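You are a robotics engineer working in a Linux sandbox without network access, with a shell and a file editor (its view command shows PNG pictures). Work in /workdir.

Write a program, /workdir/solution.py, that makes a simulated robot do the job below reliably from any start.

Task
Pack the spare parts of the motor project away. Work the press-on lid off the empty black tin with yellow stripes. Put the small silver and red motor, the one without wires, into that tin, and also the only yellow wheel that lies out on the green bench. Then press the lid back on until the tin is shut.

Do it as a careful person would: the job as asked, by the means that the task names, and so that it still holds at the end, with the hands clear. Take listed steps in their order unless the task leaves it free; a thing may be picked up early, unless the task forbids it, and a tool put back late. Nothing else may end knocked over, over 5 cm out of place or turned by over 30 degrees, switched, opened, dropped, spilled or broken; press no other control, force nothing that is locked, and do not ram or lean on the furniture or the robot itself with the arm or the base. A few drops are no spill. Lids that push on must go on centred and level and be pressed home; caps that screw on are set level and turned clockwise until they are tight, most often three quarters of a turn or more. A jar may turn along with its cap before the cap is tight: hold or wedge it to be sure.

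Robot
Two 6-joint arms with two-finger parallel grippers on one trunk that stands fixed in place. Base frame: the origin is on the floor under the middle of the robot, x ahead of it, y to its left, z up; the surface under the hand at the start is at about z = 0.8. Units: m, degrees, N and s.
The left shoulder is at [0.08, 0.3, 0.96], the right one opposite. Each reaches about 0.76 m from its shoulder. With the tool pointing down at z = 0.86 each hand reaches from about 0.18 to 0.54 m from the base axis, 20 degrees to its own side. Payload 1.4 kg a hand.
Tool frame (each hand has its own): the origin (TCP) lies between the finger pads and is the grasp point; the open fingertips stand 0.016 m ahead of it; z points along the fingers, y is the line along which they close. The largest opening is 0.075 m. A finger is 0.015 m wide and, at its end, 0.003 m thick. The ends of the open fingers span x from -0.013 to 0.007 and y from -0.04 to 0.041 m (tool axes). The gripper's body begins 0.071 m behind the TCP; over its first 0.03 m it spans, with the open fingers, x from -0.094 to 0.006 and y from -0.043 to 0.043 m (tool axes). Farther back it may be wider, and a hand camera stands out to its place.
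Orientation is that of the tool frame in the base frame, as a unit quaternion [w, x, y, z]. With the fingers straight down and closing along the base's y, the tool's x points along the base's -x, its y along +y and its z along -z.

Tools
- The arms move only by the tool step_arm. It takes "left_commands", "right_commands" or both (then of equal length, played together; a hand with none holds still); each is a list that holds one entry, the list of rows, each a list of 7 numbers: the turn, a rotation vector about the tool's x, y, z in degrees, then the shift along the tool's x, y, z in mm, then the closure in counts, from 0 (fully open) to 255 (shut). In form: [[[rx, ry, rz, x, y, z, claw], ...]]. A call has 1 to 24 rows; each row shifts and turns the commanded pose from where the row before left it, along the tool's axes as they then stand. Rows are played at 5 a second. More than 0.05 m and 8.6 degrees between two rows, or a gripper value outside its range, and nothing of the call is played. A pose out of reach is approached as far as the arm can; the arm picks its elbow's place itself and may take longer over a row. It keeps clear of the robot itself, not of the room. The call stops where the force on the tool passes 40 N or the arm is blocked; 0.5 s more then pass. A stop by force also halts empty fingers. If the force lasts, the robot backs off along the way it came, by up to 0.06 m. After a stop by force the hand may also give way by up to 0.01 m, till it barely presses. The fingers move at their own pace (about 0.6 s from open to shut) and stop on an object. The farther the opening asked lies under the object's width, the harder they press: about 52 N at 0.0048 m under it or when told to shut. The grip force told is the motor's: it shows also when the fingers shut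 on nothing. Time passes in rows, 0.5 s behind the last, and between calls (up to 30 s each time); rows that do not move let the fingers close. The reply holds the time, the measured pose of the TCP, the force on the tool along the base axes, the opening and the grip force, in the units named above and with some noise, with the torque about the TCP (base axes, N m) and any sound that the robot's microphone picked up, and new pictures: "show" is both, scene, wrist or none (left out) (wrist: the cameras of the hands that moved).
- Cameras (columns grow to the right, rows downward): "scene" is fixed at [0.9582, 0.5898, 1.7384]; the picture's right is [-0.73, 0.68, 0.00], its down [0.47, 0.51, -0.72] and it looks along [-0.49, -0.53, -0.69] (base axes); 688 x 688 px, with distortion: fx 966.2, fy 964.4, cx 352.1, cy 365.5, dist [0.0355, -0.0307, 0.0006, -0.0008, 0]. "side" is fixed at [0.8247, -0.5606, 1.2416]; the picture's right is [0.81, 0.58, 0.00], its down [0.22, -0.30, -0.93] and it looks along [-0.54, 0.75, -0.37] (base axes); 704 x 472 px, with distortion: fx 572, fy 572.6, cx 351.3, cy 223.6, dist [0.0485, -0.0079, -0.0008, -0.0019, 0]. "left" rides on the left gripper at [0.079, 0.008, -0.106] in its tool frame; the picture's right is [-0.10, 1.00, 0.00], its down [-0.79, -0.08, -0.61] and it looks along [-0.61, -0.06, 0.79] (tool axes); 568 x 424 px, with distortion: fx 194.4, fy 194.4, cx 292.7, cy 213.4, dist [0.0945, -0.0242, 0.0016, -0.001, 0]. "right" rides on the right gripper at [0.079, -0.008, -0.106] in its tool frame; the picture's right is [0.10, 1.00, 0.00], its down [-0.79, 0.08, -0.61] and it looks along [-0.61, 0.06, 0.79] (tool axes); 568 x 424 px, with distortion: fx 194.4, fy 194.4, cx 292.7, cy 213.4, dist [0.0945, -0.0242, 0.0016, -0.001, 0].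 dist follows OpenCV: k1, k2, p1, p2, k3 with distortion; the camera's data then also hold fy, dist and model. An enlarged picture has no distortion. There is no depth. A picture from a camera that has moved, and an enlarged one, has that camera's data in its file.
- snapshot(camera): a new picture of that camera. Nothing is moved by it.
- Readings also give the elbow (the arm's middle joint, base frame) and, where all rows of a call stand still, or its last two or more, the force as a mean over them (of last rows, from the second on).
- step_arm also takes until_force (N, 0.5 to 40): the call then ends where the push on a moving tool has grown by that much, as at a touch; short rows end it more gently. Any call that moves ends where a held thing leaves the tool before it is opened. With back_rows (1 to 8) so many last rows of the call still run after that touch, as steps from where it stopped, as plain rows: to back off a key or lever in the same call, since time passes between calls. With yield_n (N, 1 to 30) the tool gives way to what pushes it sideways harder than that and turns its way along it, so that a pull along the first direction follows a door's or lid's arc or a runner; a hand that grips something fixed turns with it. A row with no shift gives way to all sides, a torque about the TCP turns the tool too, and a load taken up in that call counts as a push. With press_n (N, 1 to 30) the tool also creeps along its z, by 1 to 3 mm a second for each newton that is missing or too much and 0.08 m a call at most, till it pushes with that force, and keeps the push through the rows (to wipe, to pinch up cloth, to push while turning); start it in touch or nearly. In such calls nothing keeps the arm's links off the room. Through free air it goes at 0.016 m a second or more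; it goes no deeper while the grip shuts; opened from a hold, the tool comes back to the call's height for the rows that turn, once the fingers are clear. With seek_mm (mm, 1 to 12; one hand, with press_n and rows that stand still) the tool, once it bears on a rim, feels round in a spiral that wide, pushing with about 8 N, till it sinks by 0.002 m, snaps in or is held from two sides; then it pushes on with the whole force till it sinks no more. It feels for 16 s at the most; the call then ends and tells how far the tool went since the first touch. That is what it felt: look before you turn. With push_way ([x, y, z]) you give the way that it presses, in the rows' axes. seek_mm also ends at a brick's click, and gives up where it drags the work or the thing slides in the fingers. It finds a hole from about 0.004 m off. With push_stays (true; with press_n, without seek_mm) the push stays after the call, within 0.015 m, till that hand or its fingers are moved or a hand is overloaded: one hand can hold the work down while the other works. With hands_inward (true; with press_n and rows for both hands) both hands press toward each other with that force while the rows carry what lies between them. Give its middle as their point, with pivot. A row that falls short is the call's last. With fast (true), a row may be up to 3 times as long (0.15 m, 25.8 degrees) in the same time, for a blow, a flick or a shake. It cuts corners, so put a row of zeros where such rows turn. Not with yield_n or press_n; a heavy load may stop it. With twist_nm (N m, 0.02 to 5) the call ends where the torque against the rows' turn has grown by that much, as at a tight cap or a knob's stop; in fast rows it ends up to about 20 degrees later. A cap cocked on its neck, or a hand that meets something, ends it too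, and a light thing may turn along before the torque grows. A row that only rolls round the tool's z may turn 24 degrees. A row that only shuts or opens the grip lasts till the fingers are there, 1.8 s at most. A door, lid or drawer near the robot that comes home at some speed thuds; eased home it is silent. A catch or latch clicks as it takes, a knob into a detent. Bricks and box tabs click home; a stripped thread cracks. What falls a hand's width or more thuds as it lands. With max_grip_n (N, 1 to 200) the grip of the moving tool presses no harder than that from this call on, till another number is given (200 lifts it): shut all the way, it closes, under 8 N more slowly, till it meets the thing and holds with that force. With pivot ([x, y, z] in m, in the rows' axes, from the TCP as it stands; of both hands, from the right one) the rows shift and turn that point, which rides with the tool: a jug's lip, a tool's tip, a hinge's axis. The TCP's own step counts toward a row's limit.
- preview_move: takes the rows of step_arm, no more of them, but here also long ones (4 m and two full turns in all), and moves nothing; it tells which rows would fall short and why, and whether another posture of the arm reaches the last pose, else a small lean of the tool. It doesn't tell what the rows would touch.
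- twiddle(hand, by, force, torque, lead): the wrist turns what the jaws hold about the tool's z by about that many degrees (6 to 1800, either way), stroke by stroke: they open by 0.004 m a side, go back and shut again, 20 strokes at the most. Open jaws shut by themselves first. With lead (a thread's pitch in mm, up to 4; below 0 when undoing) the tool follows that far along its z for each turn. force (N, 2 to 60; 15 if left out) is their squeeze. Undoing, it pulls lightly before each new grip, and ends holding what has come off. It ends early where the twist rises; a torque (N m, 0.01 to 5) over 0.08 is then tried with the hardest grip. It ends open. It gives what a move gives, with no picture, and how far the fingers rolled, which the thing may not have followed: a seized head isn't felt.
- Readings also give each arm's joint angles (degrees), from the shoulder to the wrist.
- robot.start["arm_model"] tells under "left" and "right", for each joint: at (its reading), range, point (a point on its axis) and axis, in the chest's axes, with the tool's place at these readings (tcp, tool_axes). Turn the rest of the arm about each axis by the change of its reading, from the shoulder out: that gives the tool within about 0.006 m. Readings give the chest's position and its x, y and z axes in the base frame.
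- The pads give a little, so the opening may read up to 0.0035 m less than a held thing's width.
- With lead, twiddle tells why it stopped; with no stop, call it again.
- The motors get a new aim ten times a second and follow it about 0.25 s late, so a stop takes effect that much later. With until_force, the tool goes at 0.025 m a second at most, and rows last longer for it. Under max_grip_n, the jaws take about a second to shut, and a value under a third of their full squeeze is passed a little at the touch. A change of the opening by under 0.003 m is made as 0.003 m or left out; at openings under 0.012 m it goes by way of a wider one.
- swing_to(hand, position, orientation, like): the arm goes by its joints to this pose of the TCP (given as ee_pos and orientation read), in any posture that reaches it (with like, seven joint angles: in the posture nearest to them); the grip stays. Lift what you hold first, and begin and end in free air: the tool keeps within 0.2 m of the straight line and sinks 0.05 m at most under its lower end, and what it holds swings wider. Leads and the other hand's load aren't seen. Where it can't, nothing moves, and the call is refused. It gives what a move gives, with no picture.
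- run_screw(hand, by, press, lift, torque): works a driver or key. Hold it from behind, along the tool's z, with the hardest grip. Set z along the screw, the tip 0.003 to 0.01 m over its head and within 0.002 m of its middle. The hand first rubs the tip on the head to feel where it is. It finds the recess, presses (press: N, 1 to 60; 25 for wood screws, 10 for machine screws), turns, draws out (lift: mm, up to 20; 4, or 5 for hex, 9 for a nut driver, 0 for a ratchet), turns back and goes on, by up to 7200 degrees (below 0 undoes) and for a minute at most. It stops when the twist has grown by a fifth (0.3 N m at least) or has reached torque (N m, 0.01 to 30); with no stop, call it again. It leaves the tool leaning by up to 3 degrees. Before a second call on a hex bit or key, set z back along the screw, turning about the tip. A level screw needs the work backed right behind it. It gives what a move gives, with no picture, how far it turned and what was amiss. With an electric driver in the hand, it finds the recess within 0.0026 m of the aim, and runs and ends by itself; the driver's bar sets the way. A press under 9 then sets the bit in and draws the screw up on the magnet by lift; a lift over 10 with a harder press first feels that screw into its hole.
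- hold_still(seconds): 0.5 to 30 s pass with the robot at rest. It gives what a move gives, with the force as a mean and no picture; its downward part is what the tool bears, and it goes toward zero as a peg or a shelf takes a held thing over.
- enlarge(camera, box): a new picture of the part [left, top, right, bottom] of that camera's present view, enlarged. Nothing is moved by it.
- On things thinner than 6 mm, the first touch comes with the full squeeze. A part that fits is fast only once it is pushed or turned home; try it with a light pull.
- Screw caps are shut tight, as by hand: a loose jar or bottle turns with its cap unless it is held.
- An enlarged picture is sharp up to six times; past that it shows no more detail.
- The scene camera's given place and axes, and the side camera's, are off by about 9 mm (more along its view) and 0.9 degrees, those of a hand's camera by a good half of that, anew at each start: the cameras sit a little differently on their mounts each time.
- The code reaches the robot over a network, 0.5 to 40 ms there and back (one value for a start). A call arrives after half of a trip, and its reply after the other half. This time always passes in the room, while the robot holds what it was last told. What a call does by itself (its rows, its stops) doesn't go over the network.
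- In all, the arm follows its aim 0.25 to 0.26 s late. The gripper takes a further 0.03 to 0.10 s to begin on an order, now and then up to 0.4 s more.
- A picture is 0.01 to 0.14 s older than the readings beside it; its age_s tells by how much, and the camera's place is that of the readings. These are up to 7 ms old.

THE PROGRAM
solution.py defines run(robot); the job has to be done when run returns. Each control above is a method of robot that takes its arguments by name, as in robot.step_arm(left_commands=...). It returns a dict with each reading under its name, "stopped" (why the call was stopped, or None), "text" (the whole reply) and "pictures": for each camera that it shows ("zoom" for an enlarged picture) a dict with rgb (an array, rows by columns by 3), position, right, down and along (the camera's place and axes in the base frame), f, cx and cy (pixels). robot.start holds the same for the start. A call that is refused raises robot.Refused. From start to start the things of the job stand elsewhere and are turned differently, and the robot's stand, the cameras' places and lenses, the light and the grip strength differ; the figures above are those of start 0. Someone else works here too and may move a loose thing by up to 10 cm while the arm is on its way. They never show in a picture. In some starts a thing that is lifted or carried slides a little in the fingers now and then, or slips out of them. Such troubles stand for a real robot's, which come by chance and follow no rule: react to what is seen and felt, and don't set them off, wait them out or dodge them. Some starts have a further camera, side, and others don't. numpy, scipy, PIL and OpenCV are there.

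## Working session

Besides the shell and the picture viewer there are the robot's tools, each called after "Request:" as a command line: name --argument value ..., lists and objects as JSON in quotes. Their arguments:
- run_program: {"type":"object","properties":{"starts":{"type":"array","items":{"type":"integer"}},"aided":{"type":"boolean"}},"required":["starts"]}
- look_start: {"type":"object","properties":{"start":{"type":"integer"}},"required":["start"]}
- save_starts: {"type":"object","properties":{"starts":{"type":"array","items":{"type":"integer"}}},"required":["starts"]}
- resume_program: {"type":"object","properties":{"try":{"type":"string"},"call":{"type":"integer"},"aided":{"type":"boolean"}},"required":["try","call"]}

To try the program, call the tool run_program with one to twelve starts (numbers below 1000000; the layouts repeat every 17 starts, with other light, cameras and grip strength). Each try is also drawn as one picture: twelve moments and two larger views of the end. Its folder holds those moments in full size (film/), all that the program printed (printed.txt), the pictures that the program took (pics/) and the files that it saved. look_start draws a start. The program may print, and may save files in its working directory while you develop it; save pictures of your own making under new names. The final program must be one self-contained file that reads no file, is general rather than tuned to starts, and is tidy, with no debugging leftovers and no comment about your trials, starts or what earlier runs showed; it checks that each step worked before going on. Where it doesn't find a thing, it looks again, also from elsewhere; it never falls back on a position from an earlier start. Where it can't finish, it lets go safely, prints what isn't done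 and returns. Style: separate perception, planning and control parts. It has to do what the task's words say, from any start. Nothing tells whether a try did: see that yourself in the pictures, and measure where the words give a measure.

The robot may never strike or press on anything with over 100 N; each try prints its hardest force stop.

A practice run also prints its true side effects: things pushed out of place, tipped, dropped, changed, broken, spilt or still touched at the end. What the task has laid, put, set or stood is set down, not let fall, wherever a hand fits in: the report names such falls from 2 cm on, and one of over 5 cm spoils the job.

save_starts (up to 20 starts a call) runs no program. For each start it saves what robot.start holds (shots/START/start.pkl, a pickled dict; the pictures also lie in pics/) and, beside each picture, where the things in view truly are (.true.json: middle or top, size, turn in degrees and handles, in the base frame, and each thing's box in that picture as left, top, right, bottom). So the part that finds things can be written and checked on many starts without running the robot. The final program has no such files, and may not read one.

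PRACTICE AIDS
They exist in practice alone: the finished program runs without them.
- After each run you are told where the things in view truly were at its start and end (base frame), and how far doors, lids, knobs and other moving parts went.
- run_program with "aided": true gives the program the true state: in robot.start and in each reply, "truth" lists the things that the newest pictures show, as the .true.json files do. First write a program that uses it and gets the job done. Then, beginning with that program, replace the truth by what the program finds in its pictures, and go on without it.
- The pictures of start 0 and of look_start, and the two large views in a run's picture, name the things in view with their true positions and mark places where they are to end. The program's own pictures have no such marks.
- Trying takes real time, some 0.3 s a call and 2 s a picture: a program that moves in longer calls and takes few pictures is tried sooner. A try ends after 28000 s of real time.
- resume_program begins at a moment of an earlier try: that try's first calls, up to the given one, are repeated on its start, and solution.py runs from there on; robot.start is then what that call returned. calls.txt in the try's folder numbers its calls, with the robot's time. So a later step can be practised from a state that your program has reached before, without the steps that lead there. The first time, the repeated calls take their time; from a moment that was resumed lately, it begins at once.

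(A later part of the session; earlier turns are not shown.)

```bash
cd /workdir && cat src/a_head.py src/c_plan.py src/d_ctl.py
```

```text
"""Pack the spare motor and the yellow wheel into the tin, and press its lid back on.

The arms' readings are too rough for this work, so every grip is steered by the hand's own camera,
which is first tied to the fingertips that it sees. Shapes are given in mm, all else in m, N and degrees.
"""
import contextlib
import copy
import functools
import itertools
from dataclasses import dataclass
from typing import Callable

import cv2
import numpy as np
from scipy.ndimage import gaussian_filter1d, map_coordinates
from scipy.spatial.transform import Rotation

MM = 1e-3
UP = np.array([0.0, 0.0, 1.0])
BENCH = 0.80


# ---------------------------------------------------------------- geometry

def unit(v):
    v = np.asarray(v, float)
    return v / np.linalg.norm(v, axis=-1, keepdims=True)


def turn(vector):
    return Rotation.from_rotvec(vector).as_matrix()


def turn_vector(matrix):
    return Rotation.from_matrix(matrix).as_rotvec()


def yawed(yaw):
    return turn(UP * np.radians(yaw))


def upright(axis):
    """The smallest rotation that takes the vertical to `axis`."""
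    cross = np.cross(UP, unit(axis))
    sine = np.linalg.norm(cross)
    return np.eye(3) if sine < 1e-9 else turn(cross / sine * np.arctan2(sine, unit(axis)[2]))


def heading(yaw):
    angle = np.radians(yaw)
    return np.stack([np.cos(angle), np.sin(angle), np.zeros_like(angle)], -1)


def bearing(vector):
    return np.degrees(np.arctan2(vector[1], vector[0]))


def apart(a, b):
    """The level distance between points."""
    return np.linalg.norm((np.asarray(a) - b)[..., :2], axis=-1)


def ring(radius, height, count=12):
    """Points of a level circle that is given in mm."""
    return (heading(np.arange(count) * 360 / count) * radius + UP * height) * MM


def bench_grid(x_range, y_range, step):
    x, y = np.meshgrid(np.arange(*x_range, step), np.arange(*y_range, step))
    return np.column_stack([x.ravel(), y.ravel(), np.full(x.size, BENCH)])


@dataclass
class Pose:
    p: np.ndarray
    R: np.ndarray

    def __matmul__(self, other):
        return Pose(self.p + self.R @ other.p, self.R @ other.R)

    def inverse(self):
        return Pose(-self.R.T @ self.p, self.R.T)

    def apply(self, points):
        return np.asarray(points, float) @ self.R.T + self.p

    def moved(self, shift=(0, 0, 0), spin=(0, 0, 0)):
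        return Pose(self.p + np.asarray(shift, float), turn(spin) @ self.R)

    def toward(self, other, share):
        return self.moved((other.p - self.p) * share, turn_vector(other.R @ self.R.T) * share)

    def angle_to(self, other):
        return np.degrees(np.linalg.norm(turn_vector(other.R @ self.R.T)))

    @property
    def axis(self):
        return self.R[:, 2]

    @property
    def lean(self):
        return np.degrees(np.arccos(np.clip(self.R[2, 2], -1, 1)))


IDENTITY = Pose(np.zeros(3), np.eye(3))


def standing(point):
    return Pose(np.array(point, float), np.eye(3))


# ---------------------------------------------------------------- planning

HOVER = 0.115
TIN_TOP = 0.071
ANY_YAW = tuple((yaw, 0) for yaw in range(-180, 180, 10))


def lengthwise(*offsets):
    """Yaws that lie this far off a thing's length, each with its cost."""
    return tuple(sorted({(end + side * off, off ** 2 / 40) for end in (0, 180) for off in offsets for side in (-1, 1)}))


class Links:
    """One arm's kinematics. Joints, in radians: swivel, shoulder, elbow, wrist pitch, wrist yaw, roll."""
    REACH_OUT, UPPER, LOWER, WRIST, HAND, CRANK = 0.02, 0.264, 0.2522, 0.074, 0.1662, 0.044
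    BRACKET = (0.05, 0.0, -0.16)
    RANGE = np.radians([[-145, -85, 5, -73, -86, -117], [170, 115, 160, 101, 86, 117]])

    def __init__(self, base):
        self.base = np.array(base, float)

    def forward(self, joints):
        """The tool's pose, and its Jacobian (shift, turn)."""
        swivel, shoulder, elbow, pitch, yaw, roll = joints
        out = heading(np.degrees(swivel))
        across = np.cross(UP, out)
        upper, lower, wrist = (np.sin(a) * out + np.cos(a) * UP for a in np.cumsum([shoulder, elbow, pitch]))
        pivots = self.base + np.cumsum([0 * UP, self.REACH_OUT * out, self.UPPER * upper, self.LOWER * lower,
                                        self.WRIST * wrist, 0 * UP], 0)
        z = np.cos(yaw) * wrist + np.sin(yaw) * across
        yaw_axis = np.cross(wrist, across)
        x = -turn(-z * roll) @ yaw_axis
        tcp = pivots[-1] + self.HAND * z + self.CRANK * x
        axes = np.array([UP, across, across, across, yaw_axis, -z])
        return Pose(tcp, np.column_stack([x, np.cross(z, x), z])), np.hstack([np.cross(axes, tcp - pivots), axes]).T

    def solve(self, pose):
        """The joints for a tool pose; beyond reach, those of the stretched arm."""
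        x, _, z = pose.R.T
        wrist = pose.p - self.HAND * z - self.CRANK * x - self.base
        swivel = np.arctan2(wrist[1], wrist[0])
        out = np.array([np.cos(swivel), np.sin(swivel), 0])
        slope = np.arctan2(z @ out, z[2]) % (2 * np.pi)
        yaw_axis = np.sin(slope) * UP - np.cos(slope) * out
        radius = wrist @ out - self.REACH_OUT - self.WRIST * np.sin(slope)
        height = wrist[2] - self.WRIST * np.cos(slope)
        bend = (radius ** 2 + height ** 2 - self.UPPER ** 2 - self.LOWER ** 2) / (2 * self.UPPER * self.LOWER)
        elbow = np.arccos(np.clip(bend, -1, 1))
        raised = np.arctan2(self.LOWER * np.sin(elbow), self.UPPER + self.LOWER * np.cos(elbow))
        shoulder = np.arctan2(radius, height) - raised
        yaw = np.arcsin(z[1] * out[0] - z[0] * out[1])
        roll = np.arctan2(np.cross(yaw_axis, x) @ z, -yaw_axis @ x)
        return np.array([swivel, shoulder, elbow, slope - shoulder - elbow, yaw, roll])

    def margin(self, pose):
        """Degrees to spare before a joint's limit or before the arm is too straight to be steered, or mm before the
        camera's bracket meets the trunk; whichever is least."""
        _, _, elbow, pitch, yaw, roll = np.degrees(self.solve(pose))
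        ahead, _, up = (pose.apply(self.BRACKET) - self.base) / MM
        trunk = max(ahead - 130, min(ahead - 65, up + 12))
        return min(86 - abs(pitch - 13.75), 78 - abs(yaw), 114 - abs(roll), 0.7 * (elbow - 25), 158 - elbow, trunk)


def on_bench(thing):
    return Pose(np.array([*thing.p[:2], BENCH]), thing.R)


def tool_axes(yaw, tilt):
    """Fingers down, leaning by `tilt` toward the heading `yaw`; the hand's camera trails behind them."""
    return Rotation.from_euler("yz", [-tilt, yaw], degrees=True).as_matrix() @ np.diag([-1.0, 1, -1])


@dataclass
class Stance:
    """How a hand stands to a thing, in the thing's own frame."""
    yaw: float
    tilt: float
    opening: float = 0.075
    ahead: float = 0.0
    merit: float = 0.0

    def over(self, thing, height):
        """The tool's pose with the fingertips this high over the thing's foot, and `ahead` of its middle."""
        axes = tool_axes(self.yaw, self.tilt)
        return thing @ Pose(heading(self.yaw) * self.ahead + UP * height - axes @ TIP, axes)

    def room(self, thing, height, obstacles):
        """The least distance from the hand to upright things, given as (kind, pose)."""
        points = self.over(on_bench(thing), height).apply(hand_points(self.opening))
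        return min((np.maximum(apart(points, pose.p) - kind.radius, points[:, 2] - BENCH - kind.height).min()
                    for kind, pose in obstacles), default=1.0)

    @property
    def heel(self):
        """How far the lowest corner of the fingertips lies under their middle."""
        return 0.006 * abs(np.sin(np.radians(self.tilt)))


CAMERA = np.array([0.079, 0.0, -0.106])


def finger_points(width):
    sections = np.array(FINGER_SECTIONS)
    points = []
    for back in np.arange(0, 63, 2.0):
        far, thick = (np.interp(back, sections[:, 0], sections[:, k]) for k in (1, 2))
        points += [[x, side * (width / MM / 2 + y), 16 - back]
                   for x in np.linspace(far, 6, 5) for y in (0, thick) for side in (-1, 1)]
    return np.array(points) * MM


@functools.lru_cache(maxsize=None)
def hand_points(width):
    """Points on the fingers, the gripper's body, the camera and its line of sight, in the tool frame."""
    body = itertools.product(np.linspace(-0.095, 0.006, 5), np.linspace(-0.043, 0.043, 4), [-0.066])
    camera = CAMERA + np.array(list(itertools.product([-0.02, 0.02], repeat=3)))
    return np.vstack([finger_points(width), list(body), camera, np.linspace(TIP, CAMERA, 14)])


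def choose_stance(links, thing, height, tilts, yaws=ANY_YAW, opening=0.075, obstacles=(), shunned=()):
    """The stance with most room for the joints and the hand, or None; one that lacks room comes last.

    The first tilt is the one preferred; each yaw comes with a cost, and so do poses near the `shunned` ones.
    """
    thing, stances = on_bench(thing), []
    outward = unit((thing.p - links.base) * [1, 1, 0])
    for (yaw, cost), tilt in itertools.product(yaws, tilts):
        stance = Stance(yaw, tilt, opening)
        low = stance.over(thing, height)
        margin = min(links.margin(low), links.margin(stance.over(thing, HOVER)))
        if margin >= 0:
            room = stance.room(thing, height, obstacles)
            cost += 12 * sum(low.angle_to(pose) < 15 and apart(low.p, pose.p) < 0.06 for pose in shunned)
            cost += 0.6 * abs(tilt - tilts[0]) + 1000 * (room < 0.003)
            stance.merit = min(margin, 18) + min(room / MM, 25) + 3 * outward @ thing.R @ heading(yaw) - cost
            stances.append(stance)
    return max(stances, key=lambda stance: stance.merit, default=None)


def deepest_entry(tilt, width, mouth=0.031):
    """How deep fingers this wide apart get into the tin, and how far past its middle their tips then are."""
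    points = (finger_points(width) - TIP) @ tool_axes(0, tilt).T
    for depth in np.arange(0.060, 0.010, -0.001):
        inside = points[points[:, 2] < depth]
        ahead = min(np.arange(-0.008, 0.0081, 0.001), key=lambda x: apart(inside, [-x, 0, 0]).max())
        if apart(inside, [-ahead, 0, 0]).max() < mouth:
            return depth, ahead
    return 0.010, 0.0


def clearance(places, obstacles):
    """How far places lie from the nearest of these things, given as (kind, pose)."""
    return np.min([apart(places, pose.p) - kind.radius for kind, pose in obstacles], 0)


def rank_spots(near, obstacles, bases, room):
    """Places on the bench with this much room round them and in easy reach from these shoulders, nearest first."""
    spots = bench_grid((0.28, 0.56), (-0.42, 0.43), 0.02)
    for kind, pose in obstacles:
        spots = spots[apart(spots, pose.p) > kind.radius + room]
    for base in bases:
        spots = spots[(apart(spots, base) > 0.29) & (apart(spots, base) < 0.50)]
    return spots[np.argsort(apart(spots, near) + np.max([apart(spots, base) for base in bases], 0))]


# ---------------------------------------------------------------- control

class Setback(Exception):
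    """Something did not go as planned; the step is to be taken up afresh."""


def close_up(robot, camera, view, point, half):
    """An enlarged picture of what lies within `half` of a point, or None if that is outside the view."""
    pixel = view.project(point)
    if view.depth(point) < 0.03 or np.any(pixel < 0) or np.any(pixel > view.size):
        return None
    span = np.minimum(half * view.scale(point) / view.size.min(), 0.5) * view.size
    corner = np.clip(pixel - span, 0, view.size - 2 * span)
    return robot.enlarge(camera=camera, box=[int(v) for v in (*corner, *(corner + 2 * span))])["pictures"]["zoom"]


def within(along, across, up, roll=1.0):
    """How closely a hand is to be placed: mm along the grip, across it and upward, and degrees of sideways lean."""
    return np.array([along * MM, across * MM, up * MM, *np.radians([roll, 1.3, 1.5])])


class Arm:
    """One arm with its gripper and camera.

    The joints are soft and stick, so each is aimed beyond its goal: by its `PLAY` in the way that it
    last went, by a learnt `trim` for its sag, and by what it takes to push with a wanted force.
    """
    PLAY = np.radians([0.1, 0.45, 0.17, 0.15, 0.1, 0.1])
    MOST_TRIM = np.radians([1.5, 2.0, 2.0, 3.0, 3.0, 3.0])
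    STIFFNESS = np.array([80.0, 80.0, 80.0, 10.0, 10.0, 10.0])
    FULL_WIDTH = 0.075

    def __init__(self, robot, side, hear):
        self.robot, self.side, self.hear, self.reply = robot, side, hear, robot.start
        self.outward = 1 if side == "left" else -1
        self.links = Links(np.array(robot.start["chest position"]) + [0.06, 0.3 * self.outward, 0])
        self.skew = IDENTITY
        self.mount = IDENTITY
        self.trim = np.zeros(6)
        self.claw = 0
        self.shunned = []
        self.load, self.load_pose = None, IDENTITY
        self._restart_from_reading()
        picture = robot.snapshot(camera=side)["pictures"][side]
        self.lens = View(picture)
        self.eye = self.reading.inverse() @ given_pose(picture)

    # -- readings

    @property
    def reading(self):
        w, x, y, z = self.reply[self.side + "_orientation"]
        return Pose(np.array(self.reply[self.side + "_ee_pos"], float), Rotation.from_quat([x, y, z, w]).as_matrix())

    @property
    def pose(self):
        """The tool's pose, with the lean taken out that level things have shown its reading to have."""
        return self.reading @ self.skew

    @property
    def tip(self):
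        return self.pose.apply(TIP)

    @property
    def width(self):
        return self.reply[self.side + "_width"]

    @property
    def load_tilt(self):
        """The fingers' tilt at which the load is level."""
        x, _, z = self.load_pose.axis
        return np.degrees(np.arctan2(-x, -z))

    # -- motion

    def stance(self, thing, height, tilts, **options):
        return choose_stance(self.links, thing, height, tilts, shunned=self.shunned, **options)

    def _restart_from_reading(self):
        self.aim = self.reading
        self.joints = self.links.solve(self.aim)
        self.wanted, self.sense = self.joints, np.zeros(6)

    def _solve(self, pose):
        return self.links.solve(pose @ self.skew.inverse())

    def _rows_to(self, target):
        count = int(max(np.linalg.norm(target.p - self.aim.p) / 0.045, self.aim.angle_to(target) / 8)) + 1
        poses = [self.aim.toward(target, k / count) for k in range(count + 1)]
        self.aim = target
        steps = [a.inverse() @ b for a, b in zip(poses, poses[1:])]
        return [[*np.degrees(turn_vector(s.R)).tolist(), *(s.p / MM).tolist(), self.claw] for s in steps]

    def _send(self, rows, **options):
        fell_short = False
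        for first in range(0, len(rows), 24):
            self.reply = self.robot.step_arm(**{self.side + "_commands": [rows[first:first + 24]]}, **options)
            self.hear(str(self.reply.get("heard") or ""))
            head = self.reply["text"].split("time_s")[0].strip()  #D
            if head: dbg("TEXT", head[:300])  #D
            if self.reply["stopped"]:
                self._restart_from_reading()
                raise Setback(f"the {self.side} arm was stopped: {self.reply['stopped']}")
            fell_short |= "out of reach" in self.reply["text"]
        if fell_short:
            dbg("    FELL SHORT", np.degrees(self.wanted))  #D
            self.joints = self.links.solve(self.reading)
            self.wanted = self.joints + self.trim
            self.aim = self.links.forward(self.wanted + self.PLAY * self.sense)[0]

    def _follow(self, path, pushes=None):
        rows = []
        for joints, push in zip(path, pushes if pushes is not None else np.zeros(len(path))):
            give = self.links.forward(joints)[1][2] * push / self.STIFFNESS
            wanted = np.clip(joints + self.trim - give, *self.links.RANGE)
            self.sense = np.where(np.abs(wanted - self.wanted) > 2e-4, np.sign(wanted - self.wanted), self.sense)
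            self.joints, self.wanted = joints, wanted
            rows += self._rows_to(self.links.forward(wanted + self.PLAY * self.sense)[0])
        self._send(rows)

    def travel(self, target):
        """Go by the joints, easing in and out, through free air."""
        start, end = self.joints, self._solve(target)
        count = int(max(np.linalg.norm(target.p - self.pose.p) / 0.022, np.degrees(np.abs(end - start)).max() / 4)) + 2
        self._follow([start + (end - start) * (1 - np.cos(np.pi * k / count)) / 2 for k in range(1, count + 1)])

    def slide(self, target, step=0.010):
        """Go in a straight line."""
        start = self.links.forward(self.joints)[0] @ self.skew
        count = int(max(np.linalg.norm(target.p - start.p) / step, start.angle_to(target) / 4)) + 1
        self._follow([self._solve(start.toward(target, k / count)) for k in range(1, count + 1)])

    def miss(self, target):
        """What the fingertips lack to the target (shifts, turns) along the grip, across it and up; and those axes."""
        across = unit(target.R[:, 1] * [1, 1, 0])
        axes = np.kron(np.eye(2), [np.cross(across, UP), across, UP])
        return axes @ [*(target.apply(TIP) - self.tip), *turn_vector(target.R @ self.pose.R.T)], axes

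    def place(self, target, tolerance):
        """Go in a straight line through free air, and correct until the reading agrees.

        The shoulder sticks most, so the last corrections are left to the other joints.
        If something holds the hand up, the corrections are taken back.
        """
        self.slide(target)
        trim = self.trim
        for gain in (0.7,) * 6 + (0.4,) * 6:
            error, axes = self.miss(target)
            if np.all(np.abs(error) < tolerance):
                break
            jacobian = self.links.forward(self.joints)[1]
            jacobian[:3] += np.cross(jacobian[3:].T, target.R @ TIP).T
            effect = axes @ jacobian / tolerance[:, None]
            for stays in (1, []):
                usable = effect.copy()
                usable[:, stays] = 0
                change = np.linalg.lstsq(usable, error / tolerance, rcond=None)[0]
                if np.abs(usable @ change - error / tolerance).max() < 0.7:
                    break
            change[np.abs(effect * change).max(0) < 0.4] = 0
            self.trim = np.clip(self.trim + gain * change, -self.MOST_TRIM, self.MOST_TRIM)
            self._follow([self.joints])
        if self.miss(target)[0][2] < -max(0.0015, 1.5 * tolerance[2]):
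            dbg("    held up", self.miss(target)[0][:3] / MM, np.degrees(self.trim - trim))  #D
            self.trim = trim
            self._follow([self.joints])
        STATS.append((gain, np.abs(self.miss(target)[0] / tolerance).max(), 1))  #D

    def rise(self, height=HOVER, step=0.012):
        """Lift the fingertips straight up to this height over the bench, or as near to it as is within reach."""
        for lift in np.arange(BENCH + height - self.tip[2], 0.003, -0.005):
            target = self.pose.moved(UP * lift)
            if self.links.margin(target @ self.skew.inverse()) > -8:
                return self.slide(target, step)

    def touch_down(self, target, reach=0.016):
        """Sink to the target and up to `reach` beyond, until the hand stops following; gives the fingertips' height."""
        heights = []
        trace = []  #D
        for depth in np.arange(0.0, reach + 0.0121, 0.003):
            goal = target.moved(-UP * depth)
            self.slide(goal, 0.004)
            heights.append(self.tip[2])
            trace.append((self.tip - target.apply(TIP)) / MM)  #D
            if len(heights) > 2 and heights[-3] - heights[-1] < 0.001 and self.pose.p[2] - goal.p[2] > 0.007:
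                self.slide(target.moved(UP * (self.pose.p[2] - target.p[2] - 0.003)))
                dbg("    touch z", np.array(trace)[:, 2].round(1), "xy", trace[0][:2].round(1), trace[-1][:2].round(1), "eased", ((self.tip - target.apply(TIP)) / MM).round(1))  #D
                return self.tip[2]
        dbg("    touch z", np.array(trace)[:, 2].round(1))  #D
        raise Setback("the hand met nothing where it should have")

    def push_down(self, force):
        """Bear straight down on what the fingertips stand on."""
        self._follow([self.joints] * 5, [force * 0.6, force * 0.8, force, force, force])

    def tip_back(self, angle, force):
        """Lean the fingers further about their tips, while bearing down."""
        start = self.links.forward(self.joints)[0] @ self.skew
        turns = [turn(start.R[:, 1] * -np.radians(a)) @ start.R for a in (angle / 2, angle)]
        self._follow([self._solve(Pose(start.apply(TIP) - axes @ TIP, axes)) for axes in turns], [force] * 2)

    def grip(self, width, force=200):
        self.claw = int(np.clip(round(255 * (1 - width / self.FULL_WIDTH)), 0, 255))
        self._send([[0, 0, 0, 0, 0, 0, self.claw]] * 3, max_grip_n=force)

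    # -- the camera

    @property
    def camera(self):
        return (self.pose @ self.eye @ self.mount).p

    def _view(self, picture):
        view = View(picture, self.pose @ self.reading.inverse() @ given_pose(picture) @ self.mount)
        view.hide([self.pose.apply(solid) for solid in finger_solids(self.width)], 0.001)
        return view

    def hide_load(self, view):
        if self.load:
            radius, height = self.load.radius / MM, self.load.height / MM
            view.hide([(self.pose @ self.load_pose).apply(np.vstack([ring(radius, -2, 24), ring(radius, height, 24)]))])

    def _enlarge(self, point, half):
        self.lens.pose = self.pose @ self.eye @ self.mount
        return close_up(self.robot, self.side, self.lens, point, half)

    def wide_view(self):
        return self._view(self.robot.snapshot(camera=self.side)["pictures"][self.side])

    def close_view(self, point, half):
        picture = self._enlarge(point, half)
        return picture and self._view(picture)

    @property
    def calibrated(self):
        return self.mount is not IDENTITY

    def calibrate(self):
        """Tie the camera to the fingertips; they have to be open, with bare bench behind them."""
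        view = View(self._enlarge(self.pose.apply([0.006, 0, 0.005]), 0.046))
        seen = find_fingertips(view, self.reading, self.width)
        if seen is not None:
            self.mount = view.pose.inverse() @ self.reading @ seen.inverse() @ view.pose
        dbg("calibrate", self.side, seen is not None and (self.mount.p / MM).round(1), np.degrees(turn_vector(self.mount.R)))  #D
        return seen is not None

    def level_by(self, thing):
        """Correct the tool's lean by a thing that is known to stand level; gives that thing's corrected pose."""
        before = self.pose
        self.skew = Pose(np.zeros(3), self.reading.R.T @ upright(thing.axis).T @ before.R)
        return self.pose @ before.inverse() @ thing
```

Request:
run_program --starts '[265,270,271,272]'

```text
start 265: the program ran to its end; ended at 438 s after 436 calls; force stops 0; side effects: none; picture: runs/052_start265/film.png
truly, at the start (base frame, m): empty wax polish tin middle [0.45, 0.126, 0.835], turned -172.0 degrees; spare motor middle [0.515, -0.102, 0.808], turned -90.0 degrees; push-on toy wheel middle [0.531, 0.239, 0.803], turned -97.0 degrees; lid middle [0.45, 0.126, 0.873], turned -172.0 degrees; red spare motor shaft middle [0.515, -0.121, 0.807], turned to 0.0 degrees (shut 0.0, open 360.0); lolly stick middle [0.603, 0.475, 0.801], turned -92.0 degrees; white motor lead middle [0.664, -0.202, 0.809]; lolly stick middle [0.625, 0.49, 0.801], turned -87.0 degrees; wired motor middle [0.675, -0.173, 0.808], turned 90.0 degrees; sawn pine block middle [0.7, -0.335, 0.81], turned 5.0 degrees; hot glue stick middle [0.679, 0.431, 0.803], turned -171.0 degrees; hot glue stick middle [0.696, 0.415, 0.803], turned 177.0 degrees; hot glue stick middle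 [0.717, 0.42, 0.803], turned 4.0 degrees; red push-in terminal middle [0.757, -0.259, 0.809], turned to 0.0 degrees (shut 0.0, open 90.0); black push-in terminal middle [0.757, -0.241, 0.809], turned to 0.0 degrees (shut 0.0, open 90.0); toy phone bottle middle [0.668, 0.047, 0.81], turned 87.0 degrees
truly, at the end (base frame, m): empty wax polish tin middle [0.39, 0.142, 0.835], turned 163.0 degrees; lid middle [0.39, 0.142, 0.873], turned -178.0 degrees; lolly stick middle [0.603, 0.475, 0.801], turned -92.0 degrees; wood offcut middle [0.63, -0.39, 0.805], turned -75.0 degrees; wood offcut middle [0.615, -0.48, 0.805], turned -35.0 degrees; lolly stick middle [0.625, 0.49, 0.801], turned -87.0 degrees; hot glue stick middle [0.679, 0.431, 0.803], turned -171.0 degrees; hot glue stick middle [0.696, 0.415, 0.803], turned 177.0 degrees; sawn pine block middle [0.7, -0.335, 0.81], turned 5.0 degrees; sanding block middle [0.66, -0.58, 0.815], turned -10.0 degrees; hot glue stick middle [0.717, 0.42, 0.803], turned 4.0 degrees; wired motor middle [0.675, -0.173, 0.808], turned 90.0 degrees; wood offcut middle [0.725, -0.47, 0.804], turned 5.0 degrees
truly, parts that move: red spare motor shaft turns from 0 (shut) to 360 (open) degrees: 0 at the start, 0 to 0 on the way, 0 at the end; red push-in terminal turns from 0 (shut) to 90 (open) degrees: 0 at the start, 0 to 0 on the way, 0 at the end; black push-in terminal turns from 0 (shut) to 90 (open) degrees: 0 at the start, 0 to 0 on the way, 0 at the end; pinwheel pin turns from 0 (shut) to 360 (open) degrees: 0 at the start, 0 to 0 on the way, 0 at the end; battery box switch slides from 0 (shut) to 8 (open) mm: -0 at the start, -0 to -0 on the way, -0 at the end; wired motor shaft turns from 0 (shut) to 360 (open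) degrees: 0 at the start, 0 to 0 on the way, 0 at the end
 88 flank 96 dot 100
[418]   seat offset [-0.15 -0.51  4.39]
[421]     see tin #186 [385.7 137.  811.7] lean 0.1 rim 74 band 100 foot 86 flank 96 dot 100
[421]   lid offset [ 0.64 -0.12  0.89]
[428]   press 5 [-0.03  0.7  73.83]
[429]   press 12 [-1.55  1.43 72.29]
[430]     heard snap
[430]   press 18 [-3.49  2.   69.53]
[434]     see tin #187 [385.5 137.6 811.5] lean 0.2 rim 77 band 100 foot 86 flank 98 lid 100 dot 100
[434]   lid offset [ 0.21 -0.16 -0.23]
[434] DONE pressing the lid on
The parts are packed and the tin is shut.
calls 436 t 437.6 looks 131 place: n 38 iters 0.7 unsettled 0
..............................................................................................................................................................................................................................................................................................................................................................................................................................................................................................................................................................................................................................................................................................................................................................................................................................................................................................................................................................................................................................................................................................................................................................................................................................................................................................................................................................................................................................................................................................................................................................................................................................................................................................................................................................................................................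..............................................................................................................................................................

start 270: the program ran to its end; ended at 369 s after 367 calls; force stops 0; side effects: tin wax was pushed out of place; picture: runs/052_start270/film.png
truly, at the start (base frame, m): empty wax polish tin middle [0.471, 0.061, 0.835], turned 35.0 degrees; spare motor middle [0.415, -0.102, 0.808], turned -90.0 degrees; push-on toy wheel middle [0.43, 0.313, 0.803], turned -123.0 degrees; wood offcut middle [0.53, -0.39, 0.805], turned -75.0 degrees; white motor lead middle [0.564, -0.202, 0.809]; sawn pine block middle [0.6, -0.335, 0.81], turned 5.0 degrees; lolly stick middle [0.503, 0.475, 0.801], turned -92.0 degrees; blue motor lead middle [0.583, -0.206, 0.809]; wood offcut middle [0.515, -0.48, 0.805], turned -35.0 degrees; wired motor middle [0.575, -0.173, 0.808], turned 90.0 degrees; hot glue stick middle [0.579, 0.431, 0.803], turned -171.0 degrees; lolly stick middle [0.525, 0.49, 0.801], turned -87.0 degrees; hot glue stick middle [0.596, 0.415, 0.803], turned 177.0 degrees; lid middle [0.471, 0.061, 0.873], turned 35.0 degrees; hot glue stick middle [0.617, 0.42, 0.803], turned 4.0 degrees; red push-in terminal middle [0.657, -0.259, 0.809], turned to 0.0 degrees (shut 0.0, open 90.0)
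truly, at the end (base frame, m): empty wax polish tin middle [0.43, 0.015, 0.835], turned 18.0 degrees; wood offcut middle [0.53, -0.39, 0.805], turned -75.0 degrees; lolly stick middle [0.503, 0.475, 0.801], turned -92.0 degrees; wood offcut middle [0.515, -0.48, 0.805], turned -35.0 degrees; lolly stick middle [0.525, 0.49, 0.801], turned -87.0 degrees; hot glue stick middle [0.579, 0.431, 0.803], turned -171.0 degrees; sawn pine block middle [0.6, -0.335, 0.81], turned 5.0 degrees; hot glue stick middle [0.596, 0.415, 0.803], turned 177.0 degrees; white motor lead middle [0.564, -0.202, 0.809]; hot glue stick middle [0.617, 0.42, 0.803], turned 4.0 degrees; blue motor lead middle [0.583, -0.206, 0.809]; sanding block middle [0.56, -0.58, 0.815], turned -10.0 degrees; wood offcut middle [0.625, -0.47, 0.804], turned 5.0 degrees; wired motor middle [0.575, -0.173, 0.808], turned 90.0 degrees; red push-in terminal middle [0.657, -0.259, 0.809], turned to 0.0 degrees (shut 0.0, open 90.0); lid middle [0.43, 0.015, 0.873], turned 23.0 degrees
truly, parts that move: red push-in terminal turns from 0 (shut) to 90 (open) degrees: 0 at the start, 0 to 0 on the way, 0 at the end; black push-in terminal turns from 0 (shut) to 90 (open) degrees: 0 at the start, 0 to 0 on the way, 0 at the end; battery box switch slides from 0 (shut) to 8 (open) mm: -0 at the start, -0 to -0 on the way, -0 at the end; red spare motor shaft turns from 0 (shut) to 360 (open) degrees: 0 at the start, -24.5 to 0 on the way, -24.5 at the end; pinwheel pin turns from 0 (shut) to 360 (open) degrees: 0 at the start, 0 to 0 on the way, 0 at the end; wired motor shaft turns from 0 (shut) to 360 (open) degrees: 0 at the start, 0 to 0 on the way, 0 at the end; glue gun trigger slides from 0 (shut) to 12 (open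) mm: -0 at the start, -0 to -0 on the way, -0 at the end
ank 100 dot 100
[350]   seat offset [0.16 0.24 2.4 ]
[353]     see tin #136 [431.1  14.9 804.9] lean 0.3 rim 60 band 100 foot 76 flank 100 lid 100 dot 100
[353]   lid offset [ 0.55 -0.51  0.39]
[359]   press 5 [ 0.84 -0.97 73.35]
[360]   press 12 [-0.12 -0.95 71.63]
[361]     heard snap
[361]   press 18 [-0.34 -0.51 70.31]
[365]     see tin #137 [431.2  15.5 803.6] lean 0.4 rim 97 band 100 foot 83 flank 95 lid 100 dot 100
[365]   lid offset [ 0.49 -0.48 -0.69]
[365] DONE pressing the lid on
The parts are packed and the tin is shut.
calls 367 t 369.2 looks 97 place: n 33 iters 0.7 unsettled 1
...............................................................................................................................................................................................................................................................................................................................................................................................................................................................................................................................................................................................................................................................................................................................................................................................................................................................................................................................................................................................................................................................................................................................................................................................................................................................................................................................................................................................................................................................................................................................................................................................................................................................................................................................................................................................................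.............................................................................................................................................................

start 271: the program ran to its end; ended at 437 s after 439 calls; force stops 0; side effects: none; picture: runs/052_start271/film.png
truly, at the start (base frame, m): empty wax polish tin middle [0.481, 0.085, 0.835], turned -42.0 degrees; spare motor middle [0.465, -0.102, 0.808], turned -90.0 degrees; push-on toy wheel middle [0.399, 0.147, 0.803], turned -174.0 degrees; red spare motor shaft middle [0.465, -0.121, 0.807], turned to 0.0 degrees (shut 0.0, open 360.0); wood offcut middle [0.58, -0.39, 0.805], turned -75.0 degrees; lid middle [0.481, 0.085, 0.873], turned -42.0 degrees; white motor lead middle [0.614, -0.202, 0.809]; lolly stick middle [0.553, 0.475, 0.801], turned -92.0 degrees; wood offcut middle [0.565, -0.48, 0.805], turned -35.0 degrees; sawn pine block middle [0.65, -0.335, 0.81], turned 5.0 degrees; wired motor middle [0.625, -0.173, 0.808], turned 90.0 degrees; lolly stick middle [0.575, 0.49, 0.801], turned -87.0 degrees; hot glue stick middle [0.629, 0.431, 0.803], turned -171.0 degrees; red push-in terminal middle [0.707, -0.259, 0.809], turned to 0.0 degrees (shut 0.0, open 90.0); black push-in terminal middle [0.707, -0.241, 0.809], turned to 0.0 degrees (shut 0.0, open 90.0); wood offcut middle [0.675, -0.47, 0.804], turned 5.0 degrees
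truly, at the end (base frame, m): empty wax polish tin middle [0.442, 0.064, 0.835], turned -21.0 degrees; lolly stick middle [0.553, 0.475, 0.801], turned -92.0 degrees; wood offcut middle [0.58, -0.39, 0.805], turned -75.0 degrees; wood offcut middle [0.565, -0.48, 0.805], turned -35.0 degrees; lolly stick middle [0.575, 0.49, 0.801], turned -87.0 degrees; lid middle [0.442, 0.064, 0.873], turned -40.0 degrees; hot glue stick middle [0.629, 0.431, 0.803], turned -171.0 degrees; hot glue stick middle [0.646, 0.415, 0.803], turned 177.0 degrees; sawn pine block middle [0.65, -0.335, 0.81], turned 5.0 degrees; hot glue stick middle [0.667, 0.42, 0.803], turned 4.0 degrees; sanding block middle [0.61, -0.58, 0.815], turned -10.0 degrees; wired motor middle [0.625, -0.173, 0.808], turned 90.0 degrees; wood offcut middle [0.675, -0.47, 0.804], turned 5.0 degrees; red push-in terminal middle [0.707, -0.259, 0.809], turned to 0.0 degrees (shut 0.0, open 90.0); plywood base board middle [0.61, 0.65, 0.804], turned -86.0 degrees; black push-in terminal middle [0.707, -0.241, 0.809], turned to 0.0 degrees (shut 0.0, open 90.0)
truly, parts that move: red spare motor shaft turns from 0 (shut) to 360 (open) degrees: 0 at the start, 0 to 0 on the way, 0 at the end; red push-in terminal turns from 0 (shut) to 90 (open) degrees: 0 at the start, 0 to 0 on the way, 0 at the end; black push-in terminal turns from 0 (shut) to 90 (open) degrees: 0 at the start, 0 to 0 on the way, 0 at the end; battery box switch slides from 0 (shut) to 8 (open) mm: -0 at the start, -0 to -0 on the way, -0 at the end; pinwheel pin turns from 0 (shut) to 360 (open) degrees: 0 at the start, 0 to 0 on the way, 0 at the end; wired motor shaft turns from 0 (shut) to 360 (open) degrees: 0 at the start, 0 to 0 on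 the way, 0 at the end
 offset [0.37 0.54 3.71]
[424]     see tin #150 [441.7  63.8 804.5] lean 0.3 rim 93 band 100 foot 90 flank 70 dot 100
[424]   lid offset [-0.03 -0.21  1.2 ]
[430]   press 5 [ 0.87 -1.05 73.7 ]
[431]   press 12 [ 0.04 -0.95 72.38]
[432]   press 18 [-0.74 -0.5  70.65]
[433]     heard snap
[433]   press 24 [-3.03  0.92 68.27]
[437]     see tin #151 [439.3  63.1 803. ] lean 0.3 rim 92 band 100 foot 90 flank 73 lid 61 dot 100
[437]   lid offset [-0.1   0.08  0.16]
[437] DONE pressing the lid on
The parts are packed and the tin is shut.
calls 439 t 436.7 looks 105 place: n 37 iters 0.7 unsettled 3
..................................................................................................................................................................................................................................................................................................................................................................................................................................................................................................................................................................................................................................................................................................................................................................................................................................................................................................................................................................................................................................................................................................................................................................................................................................................................................................................................................................................................................................................................................................................................................................................................................................................................................................................................................................................................................................................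..........................................................................................................................

start 272: the program ran to its end; ended at 383 s after 411 calls; force stops 0; side effects: none; picture: runs/052_start272/film.png
truly, at the start (base frame, m): empty wax polish tin middle [0.455, 0.015, 0.835], turned -75.0 degrees; spare motor middle [0.515, -0.152, 0.808], turned -90.0 degrees; push-on toy wheel middle [0.524, 0.12, 0.803], turned -104.0 degrees; lolly stick middle [0.603, 0.425, 0.801], turned -92.0 degrees; white motor lead end middle [0.652, -0.279, 0.801], turned 26.0 degrees; white motor lead middle [0.664, -0.252, 0.809]; lolly stick middle [0.625, 0.44, 0.801], turned -87.0 degrees; lid middle [0.455, 0.015, 0.873], turned -75.0 degrees; wired motor middle [0.675, -0.223, 0.808], turned 90.0 degrees; blue motor lead middle [0.683, -0.256, 0.809]; hot glue stick middle [0.679, 0.381, 0.803], turned -171.0 degrees; hot glue stick middle [0.696, 0.365, 0.803], turned 177.0 degrees; sawn pine block middle [0.7, -0.385, 0.81], turned 5.0 degrees; wood offcut middle [0.615, -0.53, 0.805], turned -35.0 degrees; ringed propeller middle [0.669, -0.083, 0.816], turned -90.0 degrees; pinwheel pin middle [0.669, -0.083, 0.816], turned to 0.0 degrees (shut 0.0, open 360.0)
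truly, at the end (base frame, m): empty wax polish tin middle [0.417, 0.019, 0.835], turned -71.0 degrees; lolly stick middle [0.603, 0.425, 0.801], turned -92.0 degrees; lolly stick middle [0.625, 0.44, 0.801], turned -87.0 degrees; wood offcut middle [0.63, -0.44, 0.805], turned -75.0 degrees; wood offcut middle [0.615, -0.53, 0.805], turned -35.0 degrees; white motor lead end middle [0.652, -0.279, 0.801], turned 26.0 degrees; lid middle [0.417, 0.019, 0.873], turned -44.0 degrees; hot glue stick middle [0.679, 0.381, 0.803], turned -171.0 degrees; hot glue stick middle [0.696, 0.365, 0.803], turned 177.0 degrees; sawn pine block middle [0.7, -0.385, 0.81], turned 5.0 degrees; wired motor middle [0.675, -0.223, 0.808], turned 90.0 degrees; hot glue stick middle [0.717, 0.37, 0.803], turned 4.0 degrees; plywood base board middle [0.66, 0.6, 0.804], turned -86.0 degrees; sanding block middle [0.66, -0.63, 0.815], turned -10.0 degrees
truly, parts that move: pinwheel pin turns from 0 (shut) to 360 (open) degrees: 0 at the start, 0 to 0 on the way, 0 at the end; black push-in terminal turns from 0 (shut) to 90 (open) degrees: 0 at the start, 0 to 0 on the way, 0 at the end; red push-in terminal turns from 0 (shut) to 90 (open) degrees: 0 at the start, 0 to 0 on the way, 0 at the end; red spare motor shaft turns from 0 (shut) to 360 (open) degrees: 0 at the start, 0 to 0.3 on the way, 0.3 at the end; wired motor shaft turns from 0 (shut) to 360 (open) degrees: 0 at the start, 0 to 0 on the way, 0 at the end
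flank 72 dot 100
[396]   seat offset [-0.28 -0.48  2.54]
[399]     see tin #175 [416.6  27.1 801. ] lean 0.4 rim 60 band 100 foot 98 flank 61 lid 63 dot 100
[399]   lid offset [0.59 0.09 0.6 ]
[403]   press 5 [ 1.73  0.72 74.14]
[404]   press 12 [ 1.08  1.09 73.02]
[405]     heard snap
[405]   press 18 [ 0.75  1.42 71.31]
[409]     see tin #176 [417.2  28.5 799.6] lean 0.4 rim 99 band 100 foot 100 flank 70 lid 93 dot 100
[409]   lid offset [ 0.45 -0.24 -0.54]
[409] DONE pressing the lid on
The parts are packed and the tin is shut.
calls 411 t 383.0 looks 123 place: n 31 iters 0.7 unsettled 0
.........................................................................................................................................................................................................................................................................................................................................................................................................................................................................................................................................................................................................................................................................................................................................................................................................................................................................................................................................................................................................................................................................................................................................................................................................................................................................................................................................................................................................................................................................................................................................................................................................................................................................................................................................................................................................................................................................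...................................................................................................
```

```bash
cd /workdir && for s in 270 265; do echo == $s; grep -E "Setback|TEST|shift|pinched|engage|DONE|see tin" runs/052_start$s/printed.txt | cut -c1-130 | awk '/see tin/{n++; if(n%2) next} {print}' | head -90; done
```

```text
== 270
[14] DONE getting ready
[14] engage tin left -30 20 0.075 46 [475.6   70.53 800.  ]
[16]     see tin #11 [472.5  66.7 802.3] lean 2.7 rim 78 band 100 foot 81 flank 100 dot 100
[22]     see tin #13 [471.4  61.1 802.5] lean 0.1 rim 81 band 100 foot 81 flank 100 lid 43 dot 100
[35]     see tin #15 None None None
[58] DONE taking the lid off
[58] engage motor right 0 10 0.046 182 [420.85 -89.64 800.  ]
[76] engage tin right 40 33 0.075 40 [472.02  60.43 800.  ]
[79]     see tin #27 [468.   60.  802.9] lean 1.0 rim 82 band 100 foot 73 flank 65 mouth 100
[83] TEST DROP motor [ 0.64 -0.77  0.  ] 0.0
Setback: test drop
[106] engage tin left -30 20 0.075 46 [476.06  69.81 800.  ]
[110]     see tin #47 [471.1  60.4 802.7] lean 0.2 rim 68 band 100 foot 81 flank 95 mouth 100
[113]   shift options 18 0.03799844270369494
[119]   pinched 0.0038 shift [-32.91  19.     0.  ] [-0.16  0.    0.62]
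[125]     see tin #52 [435.4  83.2 802.5] lean 0.0 rim 97 band 100 foot 79 flank 95 mouth 100
[125] engage motor right 40 45 0.046 103 [507.56  39.04 800.  ]
[153] engage tin right 50 33 0.075 40 [435.37  83.18 800.  ]
[156]     see tin #67 None None None
[159]     see tin #70 None None None
Setback: the tin is not where it was
[164]     see tin #73 [408.4   9.  800.2] lean 0.5 rim 65 band 91 foot 96 flank 26 mouth 69
[166]     see tin #75 None None None
[168] engage tin right 40 23 0.075 46 [392.89  -3.37 800.  ]
[170]     see tin #78 [402.1  -7.2 803.5] lean 0.7 rim 94 band 100 foot 95 flank 86 mouth 90
[196] DONE putting the motor in
[196] engage wheel left 0 20 0.05 192 [425.15 314.98 800.  ]
[214] engage tin left -40 23 0.075 46 [402.14  -4.71 800.  ]
[217]     see tin #87 [398.8  -6.8 803.1] lean 0.3 rim 96 band 100 foot 79 flank 95 mouth 100
[220] TEST DROP wheel [ 0.64 -0.77  0.  ] 0.0
Setback: test drop
[229] engage tin left -40 20 0.075 46 [402.65   3.78 800.  ]
[232]     see tin #93 [399.3  -4.9 803.5] lean 0.2 rim 97 band 100 foot 76 flank 98 mouth 100
[235]   shift options 16 0.014344971206918793
[244]   pinched 0.0034 shift [42.74 17.71  0.  ] [-0.94 -0.35 -0.77]
[250]     see tin #98 [431.5  18.6 803.2] lean 0.1 rim 97 band 100 foot 67 flank 98 mouth 100
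[250] engage wheel right 80 45 0.05 171 [423.4  -47.12 800.  ]
[256]     see tin #102 [431.2  12.2 800.2] lean 0.9 rim 93 band 76 foot 0 flank 70 mouth 20
[273] engage tin right 40 23 0.075 46 [431.18  12.7  800.  ]
[276]     see tin #107 [430.1   9.5 802.9] lean 1.7 rim 99 band 100 foot 97 flank 80 mouth 100
[297] DONE putting the wheel in
[297] engage lid left -30 20 0.075 192 [343.43 138.74 800.  ]
[303]     see tin #123 [416.2  15.5 805.4] lean 0.2 rim 100 band 90 foot 24 flank 100 mouth 100
[321] engage tin left -40 19.722590757412593 0.075 46 [416.21  15.5  800.  ]
[327]     see tin #130 [433.   15.6 803.3] lean 0.1 rim 97 band 100 foot 86 flank 100 mouth 91
[334]     see tin #132 [432.7  15.7 803.2] lean 0.0 rim 98 band 100 foot 85 flank 100 mouth 100
[350]     see tin #135 [431.8  15.6 803.3] lean 0.0 rim 98 band 96 foot 90 flank 100 dot 100
[365]     see tin #137 [431.2  15.5 803.6] lean 0.4 rim 97 band 100 foot 83 flank 95 lid 100 dot 100
[365] DONE pressing the lid on
== 265
[14] DONE getting ready
[14] engage tin left -30 20 0.075 46 [448.91 113.56 800.  ]
[16]     see tin #11 [450.7 107.6 809.9] lean 6.1 rim 97 band 100 foot 88 flank 88 dot 100
[24]     see tin #13 [446.  121.8 810.3] lean 0.1 rim 99 band 100 foot 79 flank 89 lid 57 dot 100
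[40]     see tin #15 None None None
[60] DONE taking the lid off
[60] engage motor right -10 30 0.046 167 [ 499.8 -100.2  800. ]
[79] engage tin right 50 38 0.075 37 [446.07 123.   800.  ]
[81]     see tin #27 [449.  144.5 817.4] lean 4.8 rim 100 band 100 foot 89 flank 98 mouth 81
[86] TEST DROP motor [ 0.91 -0.42  0.  ] 0.0
Setback: test drop
[94]     see tin #31 None None None
[97]     see tin #34 [463.7 110.3 809. ] lean 1.0 rim 78 band 86 foot 72 flank 90 mouth 24
[99]     see tin #36 [463.4 111.3 808.6] lean 1.0 rim 78 band 84 foot 56 flank 94 mouth 28
[102]     see tin #39 None None None
[105]     see tin #42 [447.4 134.5 816.3] lean 0.2 rim 95 band 100 foot 89 flank 98 mouth 100
[120] engage tin left -20 20 0.075 46 [447.35 134.49 800.  ]
[126]   shift options 24 0.0379979969878355
[129]     see tin #62 [448.8 123.5 809.8] lean 0.2 rim 100 band 100 foot 74 flank 85 mouth 100
[131]   pinched 0.0043 shift [-38.   0.   0.] [-0.79  0.81  1.1 ]
[137] engage motor left -10 10 0.046 161 [498.46 121.58 800.  ]
[142]     see tin #66 [404.6 112.7 812.1] lean 4.5 rim 95 foot 54 flank 0 mouth 56
[156] engage tin left -30 23 0.075 46 [404.64 112.73 800.  ]
[163]     see tin #71 [404.1 128.6 812. ] lean 0.2 rim 85 band 100 foot 79 flank 83 mouth 100
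[176] DONE putting the motor in
[176] engage wheel left -10 20 0.05 192 [519.38 237.87 800.  ]
[194] engage tin left -30 23 0.075 46 [403.31 129.13 800.  ]
[197]     see tin #80 [403.4 126.8 812.5] lean 0.4 rim 87 band 100 foot 77 flank 83 mouth 100
[201] TEST DROP wheel [ 0.91 -0.42  0.  ] 0.0
Setback: test drop
[210] engage tin left -10 20 0.075 46 [407.28 121.21 800.  ]
[213]     see tin #86 [399.9 123.5 811.7] lean 1.9 rim 93 band 100 foot 100 flank 86 mouth 100
[216]   shift options 20 0.010473617905261315
[222]     see tin #91 [406.7 130.  809.9] lean 0.1 rim 84 band 100 foot 74 flank 94 mouth 100
[225]   pinched 0.0039 shift [28.16 36.71  0.  ] [-0.65 -0.18  1.97]
[231] engage wheel left -110 0 0.05 146 [444.95 108.19 800.  ]
[236]     see tin #95 [414.6 159.1 803.9] lean 0.5 rim 95 foot 97 flank 79 mouth 100
[236] engage wheel right 90 45 0.05 147 [448.57 104.06 800.  ]
[242]     see tin #99 None None None
[242] engage wheel left -10 10 0.05 -851 [450.97 125.43 800.  ]
[249] engage wheel right 90 45 0.05 145 [454.83 102.69 800.  ]
[254]     see tin #107 None None None
Setback: the wheel cannot be got at
[260]     see tin #110 None None None
[262]     see tin #112 None None None
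[265]     see tin #115 [435.9 150.8 809.3] lean 1.0 rim 53 band 80 foot 100 flank 92 mouth 11
[268]     see tin #118 None None None
[270]     see tin #120 None None None
[273]     see tin #123 None None None
[274] engage tin left -10 20 0.075 46 [435.47 152.07 800.  ]
[277]     see tin #125 [418.1 160.6 810.4] lean 0.4 rim 93 band 100 foot 93 flank 78 mouth 100
[280]   shift options 20 0.013181564132122132
[286]   pinched 0.0041 shift [-28.16 -36.71   0.  ] [0.7  0.97 1.26]
[292]     see tin #130 [387.1 136.2 811.1] lean 0.5 rim 84 band 100 foot 77 flank 89 mouth 100
[292] engage wheel left 30 0 0.05 145 [451.23 126.11 800.  ]
Setback: the wheel is not where it was
[314]     see tin #141 None None None
[316]     see tin #143 None None None
[319]     see tin #146 None None None
[322]     see tin #149 [390.9 133.4 807.6] lean 0.5 rim 94 foot 91 flank 50 mouth 93
[324] engage wheel left -80 30 0.05 184 [503.39  90.44 800.  ]
[347] engage tin left -30 23 0.075 46 [389.37 134.39 800.  ]
[350]     see tin #158 [380.3 127.5 812.7] lean 4.3 rim 83 band 100 foot 86 flank 95 mouth 100
[371] DONE putting the wheel in
[371] engage lid left -40 20 0.075 192 [382.72  -2.56 800.  ]
[375]     see tin #174 None None None
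[392] engage tin left -30 20.595087252970753 0.075 46 [385.34 137.12 800.  ]
[398]     see tin #181 [385.7 137.7 811.7] lean 0.1 rim 76 band 100 foot 81 flank 98 mouth 100
[408]     see tin #183 [384.8 135.8 811.3] lean 0.1 rim 70 band 100 foot 81 flank 98 mouth 69
[421]     see tin #186 [385.7 137.  811.7] lean 0.1 rim 74 band 100 foot 86 flank 96 dot 100
[434] DONE pressing the lid on
```

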